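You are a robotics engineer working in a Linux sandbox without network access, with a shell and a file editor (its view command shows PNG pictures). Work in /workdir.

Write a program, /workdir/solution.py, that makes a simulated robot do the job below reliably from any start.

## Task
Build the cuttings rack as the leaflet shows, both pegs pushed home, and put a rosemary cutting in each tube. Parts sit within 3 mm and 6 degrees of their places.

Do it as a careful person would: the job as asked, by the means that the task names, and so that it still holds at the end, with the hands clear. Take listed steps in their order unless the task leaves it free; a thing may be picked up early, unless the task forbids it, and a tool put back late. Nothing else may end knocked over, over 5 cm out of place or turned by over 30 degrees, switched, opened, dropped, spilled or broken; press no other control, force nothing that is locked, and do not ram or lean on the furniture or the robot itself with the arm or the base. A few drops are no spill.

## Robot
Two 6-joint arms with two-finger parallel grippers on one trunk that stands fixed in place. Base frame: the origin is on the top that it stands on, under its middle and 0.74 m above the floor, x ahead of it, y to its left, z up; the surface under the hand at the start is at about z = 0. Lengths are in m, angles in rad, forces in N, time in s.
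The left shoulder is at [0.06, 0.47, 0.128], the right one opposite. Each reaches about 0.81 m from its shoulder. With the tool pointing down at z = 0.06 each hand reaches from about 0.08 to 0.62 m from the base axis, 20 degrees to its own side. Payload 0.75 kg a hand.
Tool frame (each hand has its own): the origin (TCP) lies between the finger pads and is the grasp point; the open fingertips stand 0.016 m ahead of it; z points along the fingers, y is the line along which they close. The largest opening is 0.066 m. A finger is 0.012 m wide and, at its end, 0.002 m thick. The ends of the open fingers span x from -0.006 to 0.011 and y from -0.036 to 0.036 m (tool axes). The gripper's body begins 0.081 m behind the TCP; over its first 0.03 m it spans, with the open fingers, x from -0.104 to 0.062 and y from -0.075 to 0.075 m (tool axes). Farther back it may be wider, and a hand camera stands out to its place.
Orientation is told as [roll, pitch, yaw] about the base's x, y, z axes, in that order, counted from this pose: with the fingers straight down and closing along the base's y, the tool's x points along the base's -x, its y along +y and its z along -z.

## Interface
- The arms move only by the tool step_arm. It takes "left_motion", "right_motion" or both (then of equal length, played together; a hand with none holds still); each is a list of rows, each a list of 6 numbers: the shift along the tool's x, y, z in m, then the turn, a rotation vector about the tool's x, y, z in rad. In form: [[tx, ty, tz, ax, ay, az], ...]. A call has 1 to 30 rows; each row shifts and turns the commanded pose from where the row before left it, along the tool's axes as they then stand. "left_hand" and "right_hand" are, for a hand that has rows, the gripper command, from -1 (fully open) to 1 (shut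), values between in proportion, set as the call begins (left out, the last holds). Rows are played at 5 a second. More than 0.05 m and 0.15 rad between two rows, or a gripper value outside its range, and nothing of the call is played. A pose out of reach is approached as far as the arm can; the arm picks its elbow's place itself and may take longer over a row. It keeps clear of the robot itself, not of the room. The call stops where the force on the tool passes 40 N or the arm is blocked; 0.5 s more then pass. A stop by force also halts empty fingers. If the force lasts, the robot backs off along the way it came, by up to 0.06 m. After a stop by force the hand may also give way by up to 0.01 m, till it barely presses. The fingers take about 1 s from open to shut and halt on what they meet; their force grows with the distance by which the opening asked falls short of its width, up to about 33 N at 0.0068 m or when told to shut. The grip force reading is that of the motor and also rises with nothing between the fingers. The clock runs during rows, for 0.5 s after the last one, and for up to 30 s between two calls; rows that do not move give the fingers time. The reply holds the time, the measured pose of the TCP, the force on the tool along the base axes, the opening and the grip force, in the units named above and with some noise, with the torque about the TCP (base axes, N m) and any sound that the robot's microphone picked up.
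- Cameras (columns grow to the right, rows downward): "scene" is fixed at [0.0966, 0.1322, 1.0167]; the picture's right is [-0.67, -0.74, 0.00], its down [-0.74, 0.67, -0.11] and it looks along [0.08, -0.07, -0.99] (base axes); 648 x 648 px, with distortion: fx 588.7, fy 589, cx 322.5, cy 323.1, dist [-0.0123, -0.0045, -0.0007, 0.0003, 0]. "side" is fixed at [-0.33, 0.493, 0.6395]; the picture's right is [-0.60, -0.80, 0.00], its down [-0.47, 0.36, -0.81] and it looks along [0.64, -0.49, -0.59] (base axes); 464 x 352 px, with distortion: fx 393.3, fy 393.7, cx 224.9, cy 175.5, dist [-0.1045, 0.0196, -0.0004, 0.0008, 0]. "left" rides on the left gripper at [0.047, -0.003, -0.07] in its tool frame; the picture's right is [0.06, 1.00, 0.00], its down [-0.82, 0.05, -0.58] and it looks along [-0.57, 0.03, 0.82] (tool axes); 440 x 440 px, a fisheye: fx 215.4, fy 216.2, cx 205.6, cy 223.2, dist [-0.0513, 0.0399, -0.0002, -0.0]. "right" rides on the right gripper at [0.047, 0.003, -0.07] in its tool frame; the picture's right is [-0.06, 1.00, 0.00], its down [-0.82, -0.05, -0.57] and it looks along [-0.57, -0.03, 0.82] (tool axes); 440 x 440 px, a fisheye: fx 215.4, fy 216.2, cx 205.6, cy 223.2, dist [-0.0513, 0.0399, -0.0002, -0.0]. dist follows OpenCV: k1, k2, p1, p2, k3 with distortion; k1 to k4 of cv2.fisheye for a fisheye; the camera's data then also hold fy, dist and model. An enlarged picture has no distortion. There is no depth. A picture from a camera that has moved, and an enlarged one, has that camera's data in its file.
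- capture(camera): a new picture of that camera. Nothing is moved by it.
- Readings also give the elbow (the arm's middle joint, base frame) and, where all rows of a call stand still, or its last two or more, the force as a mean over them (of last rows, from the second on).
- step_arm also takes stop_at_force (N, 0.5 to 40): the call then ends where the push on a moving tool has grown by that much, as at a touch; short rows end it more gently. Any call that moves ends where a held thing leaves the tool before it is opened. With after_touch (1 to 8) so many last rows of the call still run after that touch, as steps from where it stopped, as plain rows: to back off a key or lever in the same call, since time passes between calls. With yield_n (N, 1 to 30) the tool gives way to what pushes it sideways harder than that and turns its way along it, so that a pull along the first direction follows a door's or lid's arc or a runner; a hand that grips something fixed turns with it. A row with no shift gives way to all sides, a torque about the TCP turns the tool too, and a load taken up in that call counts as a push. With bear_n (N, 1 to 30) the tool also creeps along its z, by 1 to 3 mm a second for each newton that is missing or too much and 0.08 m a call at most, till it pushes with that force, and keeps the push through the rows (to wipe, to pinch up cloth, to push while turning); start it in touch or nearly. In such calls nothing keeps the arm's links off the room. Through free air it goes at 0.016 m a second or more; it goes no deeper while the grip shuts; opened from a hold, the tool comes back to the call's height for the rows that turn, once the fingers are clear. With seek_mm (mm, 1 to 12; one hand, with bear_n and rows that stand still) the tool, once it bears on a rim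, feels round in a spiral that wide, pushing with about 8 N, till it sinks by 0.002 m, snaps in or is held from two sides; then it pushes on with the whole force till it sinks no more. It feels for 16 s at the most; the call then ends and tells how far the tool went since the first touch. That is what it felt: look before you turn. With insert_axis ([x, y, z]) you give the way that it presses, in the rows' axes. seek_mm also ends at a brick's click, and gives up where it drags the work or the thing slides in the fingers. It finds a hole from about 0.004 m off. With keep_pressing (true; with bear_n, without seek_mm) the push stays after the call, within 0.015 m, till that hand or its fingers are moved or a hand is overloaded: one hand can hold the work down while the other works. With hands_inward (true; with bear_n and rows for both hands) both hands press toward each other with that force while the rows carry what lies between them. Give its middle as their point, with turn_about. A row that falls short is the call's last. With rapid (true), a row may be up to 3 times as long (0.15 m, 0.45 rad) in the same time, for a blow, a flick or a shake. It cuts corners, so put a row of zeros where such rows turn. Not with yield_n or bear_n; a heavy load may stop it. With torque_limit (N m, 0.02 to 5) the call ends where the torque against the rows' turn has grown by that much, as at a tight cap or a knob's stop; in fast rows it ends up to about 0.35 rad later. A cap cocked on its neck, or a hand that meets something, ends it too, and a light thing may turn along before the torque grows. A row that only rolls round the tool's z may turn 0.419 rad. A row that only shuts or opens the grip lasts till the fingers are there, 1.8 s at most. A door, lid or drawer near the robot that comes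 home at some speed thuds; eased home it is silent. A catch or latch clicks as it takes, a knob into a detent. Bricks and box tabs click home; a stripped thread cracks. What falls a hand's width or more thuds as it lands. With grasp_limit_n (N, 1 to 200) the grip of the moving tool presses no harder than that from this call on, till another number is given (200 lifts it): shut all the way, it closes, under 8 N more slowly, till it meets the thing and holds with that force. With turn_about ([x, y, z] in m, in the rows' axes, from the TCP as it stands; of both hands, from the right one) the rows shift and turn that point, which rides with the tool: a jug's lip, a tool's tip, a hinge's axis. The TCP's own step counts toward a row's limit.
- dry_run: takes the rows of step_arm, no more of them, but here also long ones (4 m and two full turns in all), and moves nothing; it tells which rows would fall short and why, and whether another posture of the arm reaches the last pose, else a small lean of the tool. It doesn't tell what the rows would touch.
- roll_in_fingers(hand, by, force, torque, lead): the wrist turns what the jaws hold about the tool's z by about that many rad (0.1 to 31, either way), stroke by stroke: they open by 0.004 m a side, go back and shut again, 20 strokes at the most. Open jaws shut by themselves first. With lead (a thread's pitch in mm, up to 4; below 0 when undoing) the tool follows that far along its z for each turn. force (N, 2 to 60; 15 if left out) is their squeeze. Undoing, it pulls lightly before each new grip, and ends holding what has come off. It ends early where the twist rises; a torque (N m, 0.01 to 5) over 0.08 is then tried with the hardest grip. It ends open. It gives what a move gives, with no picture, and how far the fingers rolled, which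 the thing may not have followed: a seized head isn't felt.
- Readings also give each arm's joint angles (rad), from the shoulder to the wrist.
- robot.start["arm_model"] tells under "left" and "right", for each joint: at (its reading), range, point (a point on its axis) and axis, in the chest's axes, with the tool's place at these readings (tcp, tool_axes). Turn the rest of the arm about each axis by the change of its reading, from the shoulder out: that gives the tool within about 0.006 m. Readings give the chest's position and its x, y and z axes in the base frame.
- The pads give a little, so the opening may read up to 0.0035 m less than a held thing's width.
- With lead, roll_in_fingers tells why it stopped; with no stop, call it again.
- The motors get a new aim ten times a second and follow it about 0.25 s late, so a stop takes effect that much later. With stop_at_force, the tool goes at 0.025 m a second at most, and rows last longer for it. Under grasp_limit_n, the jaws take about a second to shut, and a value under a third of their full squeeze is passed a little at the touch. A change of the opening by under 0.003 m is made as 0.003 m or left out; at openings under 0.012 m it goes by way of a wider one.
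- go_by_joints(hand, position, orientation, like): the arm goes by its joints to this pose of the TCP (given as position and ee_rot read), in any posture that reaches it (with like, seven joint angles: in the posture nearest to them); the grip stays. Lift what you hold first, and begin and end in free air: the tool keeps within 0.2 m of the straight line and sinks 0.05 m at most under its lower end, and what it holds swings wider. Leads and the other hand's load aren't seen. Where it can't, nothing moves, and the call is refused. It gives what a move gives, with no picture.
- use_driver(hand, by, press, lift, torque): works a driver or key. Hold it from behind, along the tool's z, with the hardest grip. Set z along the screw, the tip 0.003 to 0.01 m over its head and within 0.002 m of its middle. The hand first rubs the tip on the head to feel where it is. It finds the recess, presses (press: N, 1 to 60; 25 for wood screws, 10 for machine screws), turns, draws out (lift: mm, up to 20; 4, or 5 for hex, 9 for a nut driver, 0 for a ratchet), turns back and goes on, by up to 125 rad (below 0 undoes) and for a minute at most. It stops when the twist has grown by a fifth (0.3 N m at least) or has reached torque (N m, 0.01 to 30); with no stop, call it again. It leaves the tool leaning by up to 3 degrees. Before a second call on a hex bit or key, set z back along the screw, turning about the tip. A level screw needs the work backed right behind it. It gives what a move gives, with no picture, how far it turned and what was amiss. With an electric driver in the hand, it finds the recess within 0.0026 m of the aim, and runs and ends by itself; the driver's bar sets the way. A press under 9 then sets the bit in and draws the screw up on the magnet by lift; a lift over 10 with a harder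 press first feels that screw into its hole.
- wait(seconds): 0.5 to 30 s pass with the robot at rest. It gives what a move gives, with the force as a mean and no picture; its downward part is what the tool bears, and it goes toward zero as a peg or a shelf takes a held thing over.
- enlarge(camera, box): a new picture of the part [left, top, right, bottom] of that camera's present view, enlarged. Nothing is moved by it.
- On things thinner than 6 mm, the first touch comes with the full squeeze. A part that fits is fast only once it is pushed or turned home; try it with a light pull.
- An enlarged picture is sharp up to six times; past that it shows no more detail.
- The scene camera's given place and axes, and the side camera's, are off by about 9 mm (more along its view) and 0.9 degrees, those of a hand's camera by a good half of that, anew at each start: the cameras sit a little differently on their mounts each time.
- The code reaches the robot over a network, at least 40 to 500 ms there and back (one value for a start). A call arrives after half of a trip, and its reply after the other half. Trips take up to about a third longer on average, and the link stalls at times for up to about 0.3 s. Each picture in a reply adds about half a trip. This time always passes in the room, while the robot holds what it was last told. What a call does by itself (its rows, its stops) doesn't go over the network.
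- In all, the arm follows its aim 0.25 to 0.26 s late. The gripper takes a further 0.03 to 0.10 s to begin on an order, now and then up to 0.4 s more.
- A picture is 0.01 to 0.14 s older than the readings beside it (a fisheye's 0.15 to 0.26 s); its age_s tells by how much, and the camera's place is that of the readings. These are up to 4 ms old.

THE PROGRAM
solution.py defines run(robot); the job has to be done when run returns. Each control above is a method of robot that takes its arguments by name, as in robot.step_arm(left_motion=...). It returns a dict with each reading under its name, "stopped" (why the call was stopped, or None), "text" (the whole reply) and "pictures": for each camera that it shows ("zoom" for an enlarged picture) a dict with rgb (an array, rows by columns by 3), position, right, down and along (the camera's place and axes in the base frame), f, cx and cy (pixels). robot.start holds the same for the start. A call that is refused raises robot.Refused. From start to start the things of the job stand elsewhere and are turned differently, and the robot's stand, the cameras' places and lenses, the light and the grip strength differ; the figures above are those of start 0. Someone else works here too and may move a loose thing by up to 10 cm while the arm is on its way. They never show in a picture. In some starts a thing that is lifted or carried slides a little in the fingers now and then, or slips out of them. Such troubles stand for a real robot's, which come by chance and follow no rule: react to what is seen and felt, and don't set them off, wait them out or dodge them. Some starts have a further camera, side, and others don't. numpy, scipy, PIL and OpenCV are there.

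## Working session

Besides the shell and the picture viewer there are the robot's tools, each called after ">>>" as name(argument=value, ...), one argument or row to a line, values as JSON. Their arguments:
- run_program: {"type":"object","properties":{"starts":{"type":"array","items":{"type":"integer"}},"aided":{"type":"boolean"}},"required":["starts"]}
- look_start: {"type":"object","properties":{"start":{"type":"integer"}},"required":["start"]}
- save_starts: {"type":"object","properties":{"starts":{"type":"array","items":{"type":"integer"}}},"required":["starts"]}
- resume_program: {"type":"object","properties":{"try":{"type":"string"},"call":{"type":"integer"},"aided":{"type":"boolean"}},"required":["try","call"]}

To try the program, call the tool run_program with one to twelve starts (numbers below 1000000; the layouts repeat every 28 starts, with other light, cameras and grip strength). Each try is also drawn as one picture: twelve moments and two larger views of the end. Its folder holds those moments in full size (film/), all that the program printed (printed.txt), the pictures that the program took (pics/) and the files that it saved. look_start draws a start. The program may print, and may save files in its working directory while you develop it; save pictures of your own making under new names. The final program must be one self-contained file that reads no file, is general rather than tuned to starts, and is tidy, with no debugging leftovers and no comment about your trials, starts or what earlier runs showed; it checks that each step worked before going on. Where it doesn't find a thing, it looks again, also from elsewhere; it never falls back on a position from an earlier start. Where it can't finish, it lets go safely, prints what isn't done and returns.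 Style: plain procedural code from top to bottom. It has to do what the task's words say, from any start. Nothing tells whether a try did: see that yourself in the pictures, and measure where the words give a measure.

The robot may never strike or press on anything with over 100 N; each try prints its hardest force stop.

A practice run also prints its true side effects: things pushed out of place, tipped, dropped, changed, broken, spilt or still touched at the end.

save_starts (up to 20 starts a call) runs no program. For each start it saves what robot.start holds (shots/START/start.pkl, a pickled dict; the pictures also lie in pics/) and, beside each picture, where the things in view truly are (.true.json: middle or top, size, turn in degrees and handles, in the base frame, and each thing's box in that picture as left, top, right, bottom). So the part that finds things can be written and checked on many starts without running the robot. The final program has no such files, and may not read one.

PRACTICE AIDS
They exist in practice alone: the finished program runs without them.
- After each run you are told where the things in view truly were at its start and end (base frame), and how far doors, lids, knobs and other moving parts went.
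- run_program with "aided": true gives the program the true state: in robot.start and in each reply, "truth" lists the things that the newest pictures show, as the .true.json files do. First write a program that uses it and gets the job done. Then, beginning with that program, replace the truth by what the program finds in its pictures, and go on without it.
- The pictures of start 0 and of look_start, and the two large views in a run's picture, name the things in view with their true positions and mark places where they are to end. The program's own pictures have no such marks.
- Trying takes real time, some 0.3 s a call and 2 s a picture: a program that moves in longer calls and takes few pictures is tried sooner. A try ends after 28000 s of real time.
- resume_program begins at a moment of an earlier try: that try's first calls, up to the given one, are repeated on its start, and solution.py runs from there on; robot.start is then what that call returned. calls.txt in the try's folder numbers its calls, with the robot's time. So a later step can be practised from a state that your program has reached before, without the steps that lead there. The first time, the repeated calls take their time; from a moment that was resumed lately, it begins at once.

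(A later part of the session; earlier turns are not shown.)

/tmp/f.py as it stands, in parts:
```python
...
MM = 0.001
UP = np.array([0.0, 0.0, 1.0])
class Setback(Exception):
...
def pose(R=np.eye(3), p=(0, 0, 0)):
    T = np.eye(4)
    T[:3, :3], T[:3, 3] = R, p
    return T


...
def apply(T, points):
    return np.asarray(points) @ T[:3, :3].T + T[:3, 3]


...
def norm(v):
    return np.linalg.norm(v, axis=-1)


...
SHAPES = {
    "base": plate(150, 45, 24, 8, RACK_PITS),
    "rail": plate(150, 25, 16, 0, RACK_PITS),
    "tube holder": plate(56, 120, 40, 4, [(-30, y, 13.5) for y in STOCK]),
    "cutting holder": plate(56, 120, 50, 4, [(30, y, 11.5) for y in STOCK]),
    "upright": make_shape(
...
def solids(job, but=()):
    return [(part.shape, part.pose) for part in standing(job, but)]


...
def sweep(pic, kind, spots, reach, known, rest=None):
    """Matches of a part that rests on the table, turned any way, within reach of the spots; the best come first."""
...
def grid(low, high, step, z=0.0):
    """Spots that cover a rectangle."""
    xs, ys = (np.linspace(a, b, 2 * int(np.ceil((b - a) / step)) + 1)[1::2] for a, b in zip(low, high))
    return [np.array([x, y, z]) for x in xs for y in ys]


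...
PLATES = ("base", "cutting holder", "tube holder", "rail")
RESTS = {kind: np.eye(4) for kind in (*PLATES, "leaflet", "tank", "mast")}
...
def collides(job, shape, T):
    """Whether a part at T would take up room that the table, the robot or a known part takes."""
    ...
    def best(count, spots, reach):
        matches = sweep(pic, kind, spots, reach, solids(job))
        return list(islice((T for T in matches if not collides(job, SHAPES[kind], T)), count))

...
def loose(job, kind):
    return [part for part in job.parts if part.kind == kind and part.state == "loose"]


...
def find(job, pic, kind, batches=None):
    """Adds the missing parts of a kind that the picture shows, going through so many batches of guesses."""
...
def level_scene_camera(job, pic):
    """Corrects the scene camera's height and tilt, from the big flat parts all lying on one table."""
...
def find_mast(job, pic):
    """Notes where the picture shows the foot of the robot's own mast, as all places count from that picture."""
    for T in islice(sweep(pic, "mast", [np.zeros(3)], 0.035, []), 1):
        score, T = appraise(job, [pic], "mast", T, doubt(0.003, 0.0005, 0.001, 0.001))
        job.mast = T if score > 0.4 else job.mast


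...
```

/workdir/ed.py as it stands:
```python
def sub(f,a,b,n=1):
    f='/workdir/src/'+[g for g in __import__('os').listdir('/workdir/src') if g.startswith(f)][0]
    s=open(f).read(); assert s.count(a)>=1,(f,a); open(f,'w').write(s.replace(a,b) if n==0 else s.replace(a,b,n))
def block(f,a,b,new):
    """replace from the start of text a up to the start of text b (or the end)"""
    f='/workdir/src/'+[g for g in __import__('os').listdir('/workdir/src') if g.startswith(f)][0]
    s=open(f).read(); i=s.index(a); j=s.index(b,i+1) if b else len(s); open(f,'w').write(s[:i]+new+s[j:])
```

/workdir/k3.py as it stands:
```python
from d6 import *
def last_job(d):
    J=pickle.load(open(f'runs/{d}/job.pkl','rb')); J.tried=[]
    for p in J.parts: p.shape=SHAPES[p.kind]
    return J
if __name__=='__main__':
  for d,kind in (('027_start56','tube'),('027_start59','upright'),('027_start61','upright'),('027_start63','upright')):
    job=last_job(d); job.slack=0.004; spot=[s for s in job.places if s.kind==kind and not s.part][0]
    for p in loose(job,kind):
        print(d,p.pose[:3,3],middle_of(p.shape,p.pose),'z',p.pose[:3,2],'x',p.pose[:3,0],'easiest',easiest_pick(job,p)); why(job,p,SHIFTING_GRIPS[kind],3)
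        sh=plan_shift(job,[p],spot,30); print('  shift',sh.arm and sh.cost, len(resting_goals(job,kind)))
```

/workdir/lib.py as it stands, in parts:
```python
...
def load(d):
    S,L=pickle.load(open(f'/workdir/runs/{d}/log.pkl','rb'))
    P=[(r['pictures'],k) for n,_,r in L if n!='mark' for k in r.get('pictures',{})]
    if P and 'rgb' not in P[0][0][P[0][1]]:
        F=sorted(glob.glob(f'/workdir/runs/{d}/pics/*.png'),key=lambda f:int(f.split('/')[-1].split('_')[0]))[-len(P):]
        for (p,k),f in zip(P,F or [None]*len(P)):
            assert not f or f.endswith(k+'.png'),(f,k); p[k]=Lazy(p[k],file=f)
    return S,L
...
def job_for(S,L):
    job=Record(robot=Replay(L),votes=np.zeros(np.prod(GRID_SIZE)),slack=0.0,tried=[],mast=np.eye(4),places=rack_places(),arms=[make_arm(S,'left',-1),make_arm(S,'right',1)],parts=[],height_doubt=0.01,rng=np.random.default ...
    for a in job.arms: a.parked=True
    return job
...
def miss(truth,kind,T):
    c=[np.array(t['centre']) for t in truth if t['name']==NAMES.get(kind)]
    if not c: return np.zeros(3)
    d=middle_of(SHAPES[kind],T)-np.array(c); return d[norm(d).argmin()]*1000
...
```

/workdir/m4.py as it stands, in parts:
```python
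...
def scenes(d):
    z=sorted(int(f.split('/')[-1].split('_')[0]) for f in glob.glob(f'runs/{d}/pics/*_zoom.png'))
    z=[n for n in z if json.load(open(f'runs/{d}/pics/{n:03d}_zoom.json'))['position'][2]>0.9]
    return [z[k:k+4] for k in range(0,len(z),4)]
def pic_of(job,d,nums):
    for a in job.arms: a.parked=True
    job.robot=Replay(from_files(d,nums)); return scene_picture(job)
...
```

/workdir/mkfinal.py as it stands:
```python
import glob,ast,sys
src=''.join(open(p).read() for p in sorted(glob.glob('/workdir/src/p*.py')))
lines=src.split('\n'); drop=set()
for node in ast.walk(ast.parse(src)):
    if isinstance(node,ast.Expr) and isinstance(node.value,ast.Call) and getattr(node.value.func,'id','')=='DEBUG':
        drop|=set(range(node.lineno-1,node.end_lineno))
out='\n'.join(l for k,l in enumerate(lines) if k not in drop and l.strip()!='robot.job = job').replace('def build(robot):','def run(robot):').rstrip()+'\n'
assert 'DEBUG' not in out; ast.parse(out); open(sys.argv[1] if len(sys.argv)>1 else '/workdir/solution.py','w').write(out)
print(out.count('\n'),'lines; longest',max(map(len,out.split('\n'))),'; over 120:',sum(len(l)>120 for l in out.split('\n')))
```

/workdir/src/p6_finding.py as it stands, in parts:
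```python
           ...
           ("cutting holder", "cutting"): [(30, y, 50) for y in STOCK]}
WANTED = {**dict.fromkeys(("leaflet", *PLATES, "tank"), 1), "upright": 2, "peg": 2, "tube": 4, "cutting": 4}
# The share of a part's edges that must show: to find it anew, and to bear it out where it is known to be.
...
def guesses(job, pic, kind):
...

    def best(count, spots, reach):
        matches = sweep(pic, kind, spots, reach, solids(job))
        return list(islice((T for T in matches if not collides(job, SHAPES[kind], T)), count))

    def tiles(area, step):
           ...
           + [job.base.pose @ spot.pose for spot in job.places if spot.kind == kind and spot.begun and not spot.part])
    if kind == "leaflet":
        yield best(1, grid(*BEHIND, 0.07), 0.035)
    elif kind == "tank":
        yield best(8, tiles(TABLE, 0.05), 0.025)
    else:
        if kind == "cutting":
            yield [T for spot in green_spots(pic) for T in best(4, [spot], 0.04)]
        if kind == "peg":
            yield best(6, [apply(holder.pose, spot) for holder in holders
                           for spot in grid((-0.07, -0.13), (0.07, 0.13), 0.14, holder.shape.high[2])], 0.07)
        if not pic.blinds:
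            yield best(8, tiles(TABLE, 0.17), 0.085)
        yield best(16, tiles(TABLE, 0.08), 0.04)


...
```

View /workdir/v/a.png

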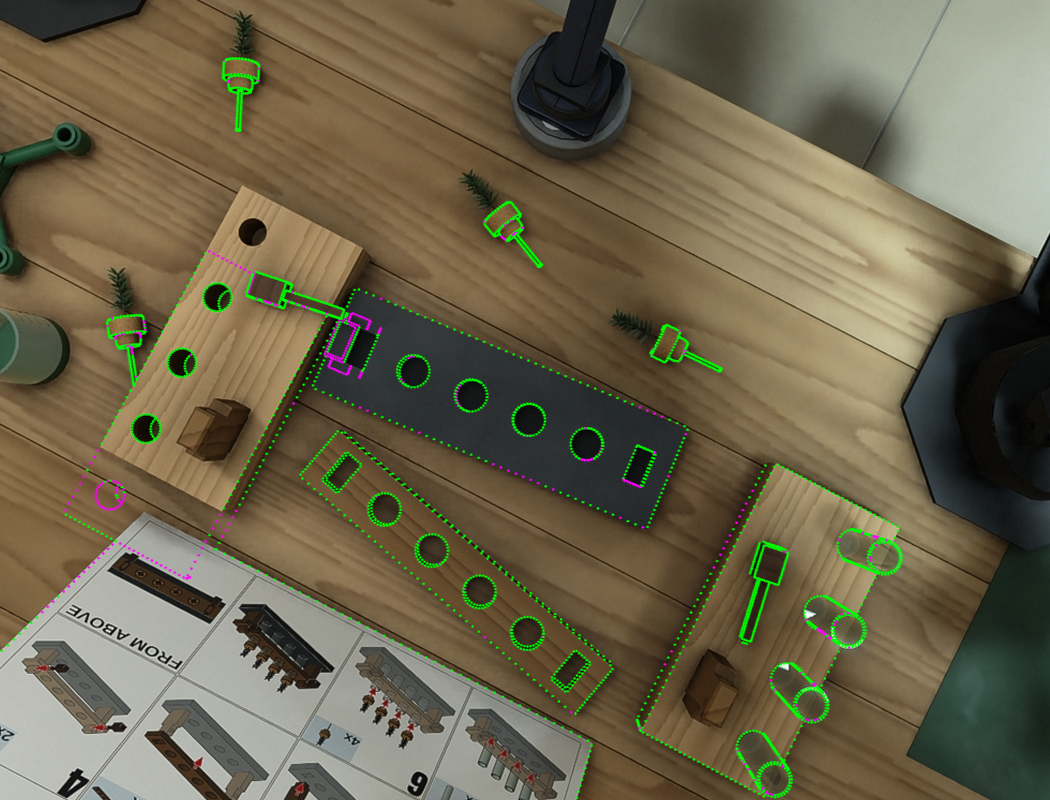

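```bash
cd /workdir && cat > t7.py <<'E'
from ed import *
sub('p6','''WANTED = {''','''ON_HOLDERS = {"peg": RESTS["peg"], "upright": pose(p=-0.016 * UP)}
# A row of holes also matches when it is one hole off.
PITCHES = {"base": (52, 0, 0), "rail": (52, 0, 0), "tube holder": (0, 60, 0), "cutting holder": (0, 60, 0)}
WANTED = {''')
sub('p6','''    def best(count, spots, reach):
        matches = sweep(pic, kind, spots, reach, solids(job))
        return list(islice((T for T in matches if not collides(job, SHAPES[kind], T)), count))
''','''    def best(count, spots, reach, rest=None):
        matches = sweep(pic, kind, spots, reach, solids(job), rest)
        matches = list(islice((T for T in matches if not collides(job, SHAPES[kind], T)), count))
        return matches + [T @ pose(p=way * np.array(PITCHES[kind])) for T in matches[:4] for way in (-MM, MM)
                          if kind in PITCHES]
''')
sub('p6','''        if kind == "peg":
            yield best(6, [apply(holder.pose, spot) for holder in holders
                           for spot in grid((-0.07, -0.13), (0.07, 0.13), 0.14, holder.shape.high[2])], 0.07)
''','''        if kind in ON_HOLDERS:
            tops = [apply(holder.pose, spot) for holder in holders
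                    for spot in grid((-0.07, -0.13), (0.07, 0.13), 0.14, holder.shape.high[2])]
            yield best(6, tops, 0.07, ON_HOLDERS[kind])
''')
E
python t7.py; nproc; cat > m8.py <<'E'
from m4 import *
import os
from multiprocessing import Pool
def one(d):
    S=pickle.load(open(f'runs/{d}/log.pkl','rb'))[0] if os.path.exists(f'runs/{d}/log.pkl') else None
    if S is None: return None
    job=job_for(S,[]); job.base=None; pic=pic_of(job,d,scenes(d)[0]); log=[]
    lib.DEBUG=lambda *a: log.append(a)
    if len(sys.argv)>2: PITCHES.clear()
    for kind in ("leaflet", *PLATES): find(job, pic, kind)
    job.parts = [part for part in job.parts if part.kind in PLATES]
    level_scene_camera(job, pic); find_mast(job,pic); job.base = loose(job, "base")[0]; job.base.state = "set"
    n=len(log)
    for kind in WANTED: find(job, pic, kind)
    tr=S['truth']; off=miss(tr,'base',job.base.pose); out=d[4:]+' '
    for k in PLATES: out+='%s %.2f '%(k[:4],max(a[1] for a in log[:n] if a[0]==k))
    hs=[loose(job,k)[0].pose for k in('tube holder','cutting holder')]
    out+='dx %.0f '%((hs[0]-hs[1])[0,3]*1000)
    for k in NAMES:
        ps=[p for p in job.parts if p.kind==k]
        if k not in PLATES: out+='%s%d %.2f/%.0f '%(k[:3],len(ps),min([a[1] for a in log if a[0]==k and any(a[2] is p.pose for p in ps)]),max(norm(miss(tr,k,p.pose)-off) for p in ps))
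    return out+' tank %.0f'%(norm(loose(job,'tank')[0].pose[:2,3]-hs[1][:2,3]-(0.083,-0.16))*1000) if loose(job,'tank') else out
if __name__=='__main__':
    ds=[d for d in sorted(os.listdir('runs')) if d.startswith(tuple(sys.argv[1].split(',')))]
    with Pool(4) as P:
        for o in P.imap(one,ds):
            if o: print(o,flush=True)
E
OMP_NUM_THREADS=1 timeout 560 python m8.py 030,033,034
```

```text
2
start57 base 0.85 cutt 0.87 tube 0.75 rail 0.84 dx 3 upr2 0.78/1 peg2 0.71/1 tub4 0.48/3 cut3 0.71/2  tank 1
start62 base 0.82 cutt 0.81 tube 0.74 rail 0.85 dx 3 upr2 0.76/1 peg2 0.83/1 tub4 0.62/2 cut4 0.63/2 
start64 base 0.88 cutt 0.84 tube 0.75 rail 0.86 dx 2 upr2 0.74/1 peg2 0.73/2 tub4 0.41/1 cut4 0.69/3  tank 1
start67 base 0.83 cutt 0.81 tube 0.85 rail 0.85 dx -0 upr2 0.73/1 peg2 0.66/1 tub4 0.47/2 cut4 0.62/2  tank 0
start69 base 0.79 cutt 0.70 tube 0.72 rail 0.84 dx 12 upr2 0.71/7 peg2 0.78/7 tub4 0.59/9 cut4 0.66/10  tank 5
start71 base 0.83 cutt 0.80 tube 0.70 rail 0.82 dx -8 upr2 0.71/5 peg2 0.69/5 tub4 0.48/7 cut4 0.69/6  tank 3
start72 base 0.89 cutt 0.93 tube 0.78 rail 0.90 dx -2 upr2 0.84/2 peg2 0.76/1 tub4 0.55/2 cut4 0.47/8  tank 1
start74 base 0.84 cutt 0.94 tube 0.73 rail 0.86 dx -9 upr2 0.70/5 peg2 0.80/5 tub4 0.49/6 cut4 0.70/7  tank 3
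start78 base 0.90 cutt 0.81 tube 0.77 rail 0.86 dx -2 upr2 0.86/1 peg2 0.77/1 tub4 0.54/2 cut4 0.67/2  tank 1
start112 base 0.78 cutt 0.92 tube 0.74 rail 0.84 dx 1 upr2 0.74/1 peg2 0.73/1 tub4 0.52/1 cut4 0.53/1  tank 0
start119 base 0.82 cutt 0.88 tube 0.81 rail 0.86 dx 1 upr2 0.76/1 peg2 0.86/1 tub4 0.59/2 cut4 0.71/1  tank 1
start120 base 0.86 cutt 0.88 tube 0.79 rail 0.92 dx -1 upr2 0.74/1 peg2 0.83/1 tub4 0.51/1 cut4 0.77/1  tank 1
start121 base 0.88 cutt 0.94 tube 0.77 rail 0.85 dx -1 upr2 0.77/1 peg2 0.75/1 tub4 0.60/1 cut4 0.63/1  tank 0
start122 base 0.86 cutt 0.84 tube 0.77 rail 0.87 dx 1 upr2 0.78/1 peg2 0.84/1 tub4 0.59/1 cut4 0.62/2  tank 0
start123 base 0.84 cutt 0.76 tube 0.69 rail 0.70 dx 1 upr2 0.77/1 peg2 0.75/1 tub4 0.49/2 cut4 0.58/2  tank 0
start124 base 0.92 cutt 0.91 tube 0.78 rail 0.89 dx 3 upr2 0.77/2 peg2 0.80/2 tub4 0.53/2 cut4 0.60/3  tank 1
```

```bash
cd /workdir && sed -i 's/Pool(4)/Pool(2)/' m8.py && OMP_NUM_THREADS=1 timeout 570 python m8.py 034_start125,034_start126,034_start127,034_start128,034_start129,034_start13
```

```text
start125 base 0.89 cutt 0.89 tube 0.77 rail 0.86 dx 0 upr2 0.79/1 peg2 0.71/1 tub4 0.61/1 cut4 0.70/1  tank 0
start126 base 0.85 cutt 0.83 tube 0.77 rail 0.85 dx -1 upr2 0.82/1 peg2 0.84/1 tub4 0.45/1 cut4 0.69/1  tank 1
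start127 base 0.80 cutt 0.81 tube 0.76 rail 0.86 dx -0 upr2 0.73/1 peg2 0.83/1 tub4 0.56/1 cut4 0.67/1  tank 0
start128 base 0.84 cutt 0.78 tube 0.70 rail 0.84 dx -2 upr2 0.75/2 peg2 0.75/1 tub4 0.58/2 cut3 0.64/2  tank 1
start129 base 0.88 cutt 0.92 tube 0.75 rail 0.85 dx 7 upr2 0.80/3 peg2 0.77/3 tub4 0.52/4 cut4 0.67/5  tank 3
start130 base 0.84 cutt 0.83 tube 0.73 rail 0.87 dx -2 upr2 0.73/1 peg2 0.72/1 tub4 0.48/2 cut4 0.59/2  tank 1
start131 base 0.83 cutt 0.90 tube 0.78 rail 0.88 dx -3 upr2 0.74/2 peg2 0.71/2 tub4 0.64/2 cut4 0.63/3  tank 113
```

```bash
cd /workdir && f=runs/034_start129/debug.txt; n=$(grep -m1 "setback" $f | cut -d' ' -f1); awk -v n=$n '$1>=n-16 && $1<=n+90' $f | grep -E "plan|grip|setback|closed|arrive|look" | cut -c1-190 | head -24; echo; f=runs/034_start127/debug.txt; n=$(grep -m1 "setback" $f | cut -d' ' -f1); awk -v n=$n '$1>=n-130 && $1<=n+40' $f | grep -E "plan|caught|setback" | cut -c1-100 | tr '\n' ';'
```

```text
671 t1142 plan cutting 0.00 None 10.00 None ('right', np.float64(7.707905767036971), 24.0, array([ 3.5,  0. , 19.5]))
676 t1167 look cutting 0.68 [ 0.09 -0.09  0.07] [-0.09 -0.3  -0.86]
679 t1172 look cutting 0.64 [0.27 0.38 0.12] [0.07 0.22 0.1 ]
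682 t1177 arrive [-2.41 -1.25 -0.46]
683 t1179 closed 23.40
685 t1181 grip cutting [0.56, 0.62] [-1.41  0.06  2.51] [-0.47  0.26  0.63]
685 t1181 setback the cutting cannot be put down from this grip
695 t1210 setback the cutting cannot be set in from this grip
707 t1239 setback the cutting cannot be set in from this grip
723 t1294 grip cutting [0.59, 0.62] [ 0.63 -0.01  1.91] [-0.53  0.3  -0.18]
731 t1307 look cutting 0.58 [-0.26  1.81  0.11] [-0.08 -0.28  1.35]
731 t1307 plan cutting 0.00 None 10.00 None None
737 t1328 plan cutting 0.00 None 30.00 None ('right', np.float64(9.087648068991722), 24.0, array([ 3.5,  0. , 19.5]))
740 t1342 look cutting 0.63 [-0.28 -0.6  -0.26] [ 0.03  0.1  -0.42]
743 t1347 look cutting 0.67 [0.27 0.48 0.03] [0.1  0.35 0.19]
746 t1352 arrive [-1.21 -0.38 -0.38]
747 t1354 closed 23.40
749 t1356 grip cutting [0.7, 0.7] [0.08 0.02 0.03] [0.2  0.   0.11]
752 t1367 grip cutting [0.68, 0.72] [1.24 0.04 2.33] [-0.51 -0.12 -0.43]
760 t1379 look cutting 0.65 [ 0.02  0.82 -0.03] [0.45 0.46 0.92]
760 t1379 plan cutting 0.00 left 1.15 75.00 None
764 t1392 look cutting 0.74 [ 0.19  1.21 -0.17] [ 0.22  0.23 -0.67]
767 t1396 look cutting 0.75 [-0.29 -0.29 -0.13] [0.1  0.1  0.08]
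770 t1402 arrive [-0.08  0.06 -0.21]

448 t916 caught tube 86.92;457 t930 caught tube 87.12;466 t944 caught tube 86.97;485 t976 caught tube 11.04;501 t1006 caught tube 11.43;519 t1038 caught tube 9.04;537 t1068 caught tube 8.63;559 t1107 caught tube 12.40;575 t1135 caught tube 12.05;576 t1139 setback the tube does not go in;589 t1174 setback the tube cannot be set in from this grip;612 t1231 plan tube 0.00 left 0.00 0.00 None;
```

```bash
cd /workdir && f=runs/034_start127/debug.txt; awk '$1>=428 && $1<=502' $f | cut -d' ' -f1,3- | cut -c1-112 | grep -v -E "taker|bring (99|104|74|55|35)|look" | head -62; f=runs/034_start128/debug.txt; n=$(grep -m1 "held thing" $f | cut -d' ' -f1); awk -v n=$n '$1>=n-8 && $1<=n+40' $f | grep -E "plan|grip|setback|locate|closed" | cut -c1-150 | head
```

```text
429 grip tube [0.72, 0.72] [-0.38  0.   -0.01] [-0.14 -1.26  0.  ]
429 rack 0.62 236 [0.09 0.54 0.16 0.   0.   0.01]
431 grip tube [0.63, 0.62] [-0.04  0.02  0.11] [0.05 0.23 0.  ]
431 rack 0.57 261 [-0.15 -0.25 -0.07  0.    0.   -0.09]
433 bring 95.00 F [ 0.04 -0.36  0.85] [0.85 0.37] [6.78 0.83 1.1 ]
434 bring 89.00 T [0.34 0.65 2.11] [2.11 0.73] [3.08 0.39 1.9 ]
435 bring 85.00 T [1.17 0.84 3.3 ] [3.3  1.44] [ 1.07 -0.26  2.1 ]
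436 grip tube [0.65, 0.65] [ 0.4  -0.13 -0.19] [ 0.2   0.55 -0.  ]
436 caught tube 88.49
438 grip tube [0.62, 0.62] [ 0.18  0.01 -0.23] [ 0.2  -0.61  0.  ]
438 rack 0.57 267 [ 0.07 -0.   -0.08  0.01  0.    0.01]
440 bring 95.00 F [ 0.51 -1.26  1.43] [1.43 1.36] [ 3.   -0.31  1.42]
443 bring 95.00 F [-0.5   0.42 -0.07] [-0.07  0.65] [2.16 0.92 2.41]
444 bring 89.00 T [0.5  0.58 0.72] [0.72 0.77] [2.79 1.39 1.92]
445 bring 85.00 T [1.98 0.33 2.38] [2.38 2.  ] [ 6.34  0.65 11.34]
446 grip tube [0.67, 0.66] [-0.18 -0.02 -0.03] [-0.16  0.87 -0.  ]
448 grip tube [0.61, 0.66] [-1.1   0.07 -3.77] [-0.91  1.88  0.02]
448 caught tube 86.92
450 grip tube [0.64, 0.64] [ 0.09 -0.1  -0.12] [ 0.06 -1.27  0.  ]
450 rack 0.66 238 [-0.1   0.28  0.19  0.    0.    0.03]
452 bring 95.00 F [ 0.43 -0.18 -0.16] [-0.16  0.46] [2.28 0.46 2.6 ]
453 bring 89.00 T [ 0.03 -0.22 -0.04] [-0.04  0.23] [-0.14  0.22  2.5 ]
454 bring 85.00 T [2.23 0.71 1.7 ] [1.7  2.34] [5.49 0.45 8.8 ]
455 grip tube [0.66, 0.66] [ 0.09  0.03 -0.38] [ 0.32  1.36 -0.01]
457 grip tube [0.63, 0.66] [-0.97 -0.   -3.86] [ 0.21  3.69 -0.01]
457 caught tube 87.12
459 grip tube [0.62, 0.61] [-0.   -0.06 -0.1 ] [ 0.04 -0.74 -0.  ]
459 rack 0.67 278 [ 0.24  0.18  0.49 -0.    0.    0.05]
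461 bring 95.00 F [-0.61 -0.07 -1.2 ] [-1.2   0.62] [-0.3  -0.01  1.7 ]
462 bring 89.00 T [ 0.76  0.01 -0.82] [-0.82  0.76] [ 0.49 -0.19  3.  ]
463 bring 85.00 T [1.98 0.13 1.55] [1.55 1.98] [ 2.2  -0.22 10.58]
464 grip tube [0.68, 0.68] [-0.03 -0.   -0.44] [-0.18  0.63  0.02]
466 grip tube [0.56, 0.62] [-0.35 -0.12 -4.36] [-0.62  0.5   0.07]
466 caught tube 86.97
468 grip tube [0.65, 0.65] [0.04 0.03 0.07] [ 0.03 -0.34 -0.  ]
468 rack 0.67 232 [ 0.32  0.02  0.37  0.01  0.01 -0.1 ]
470 bring 95.00 F [1.04 0.72 1.21] [1.21 1.27] [4.22 0.1  1.18]
473 bring 95.00 F [-0.06 -0.3  -1.87] [-1.87  0.31] [1.33 1.51 3.23]
474 bring 89.00 T [ 0.57 -0.39 -0.7 ] [-0.7   0.69] [0.59 0.05 1.91]
475 bring 85.00 T [-0.31 -0.39 -1.41] [-1.41  0.5 ] [-0.01  0.19  2.9 ]
476 grip tube [0.7, 0.7] [-0.06  0.01 -0.12] [ 0.03 -0.86 -0.  ]
480 bring 25.00 T [ 0.23  0.48 -1.24] [-1.24  0.53] [ 1.25 -0.21  1.82]
481 bring 19.00 T [ 0.09  0.47 -1.15] [-1.15  0.48] [ 1.44 -0.26  1.93]
482 grip tube [0.67, 0.68] [ 0.36  0.   -0.26] [ 0.17 -0.7  -0.01]
483 bring 13.00 T [ 1.28  0.33 -0.36] [-0.36  1.32] [ 1.03 -1.09  2.12]
484 bring 7.00 T [4.63 0.76 3.51] [3.51 4.69] [ 1.75 -1.23 11.33]
485 grip tube [0.64, 0.63] [-0.57 -0.02 -0.54] [ 0.58  0.75 -0.05]
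485 caught tube 11.04
487 grip tube [0.6, 0.59, 0.21, 0.17, 0.25, 0.22, 0.42, 0.55, 0.59, 0.54, 0.44, 0.19, 0.2, 0.25, 0.15] [ 0.04  0
487 rack 0.64 271 [-0.4  -0.54  0.02  0.    0.02  0.03]
489 bring 95.00 F [ 0.01  0.42 -0.51] [-0.51  0.42] [ 0.92 -0.23  2.48]
490 bring 89.00 T [ 0.1   0.35 -1.51] [-1.51  0.36] [ 0.57 -0.76  1.58]
491 bring 85.00 T [ 0.41  0.76 -0.63] [-0.63  0.87] [-0.   -0.11  1.2 ]
492 grip tube [0.68, 0.68] [ 0.27 -0.01 -0.18] [ 0.08  0.2  -0.  ]
496 bring 25.00 T [-0.37  0.9  -0.71] [-0.71  0.98] [ 1.01 -0.25  2.18]
497 bring 19.00 T [ 0.41  1.05 -0.75] [-0.75  1.13] [ 0.39 -0.31  2.39]
498 grip tube [0.7, 0.71] [-0.11 -0.08 -0.05] [ 0.1  -0.12 -0.01]
499 bring 13.00 T [ 0.11  0.7  -0.39] [-0.39  0.71] [0.94 0.28 2.48]
500 bring 7.00 T [3.61 0.89 3.3 ] [3.3  3.71] [ 0.25 -0.82 11.79]
501 grip tube [0.61, 0.62] [-0.44 -0.03 -1.08] [-0.05  1.84  0.  ]
501 caught tube 11.43
474 t851 closed 23.80
475 t854 setback the left arm was stopped: stopped in row 9 (left hand): the held thing left the tool; the commanded pose is now the measured one
485 t894 plan tube 0.00 left 0.39 15.00 None
496 t918 closed 24.10
498 t920 grip tube [0.68, 0.67] [ 0.42  0.03 -1.87] [ 0.29 -0.19  0.08]
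500 t924 grip tube [0.66, 0.67] [-0.21  0.   -0.09] [-0.   -0.81 -0.  ]
502 t927 grip tube [0.6, 0.62, 0.27, 0.23, 0.25, 0.27, 0.39, 0.58, 0.6, 0.41, 0.28, 0.2, 0.2, 0.21, 0.27] [-0.19  0.16  0.04] [-0.51 -0.51 -0.15]
507 t935 grip tube [0.6, 0.59] [ 0.01  0.02 -0.01] [-0.09  0.01 -0.03]
513 t944 grip tube [0.73, 0.73] [-0.11 -0.08 -0.01] [ 0.25 -0.4   0.08]
```

```bash
cd /workdir && python mkfinal.py && python lint.py solution.py; wc -l solution.py; awk 'length>120' solution.py | wc -l; grep -n "DEBUG\|debug\|truth\|open(" solution.py | head
```

```text
1972 lines; longest 120 ; over 120: 0
unused top ['run']
attrs never read {None}
1972 solution.py
0
```

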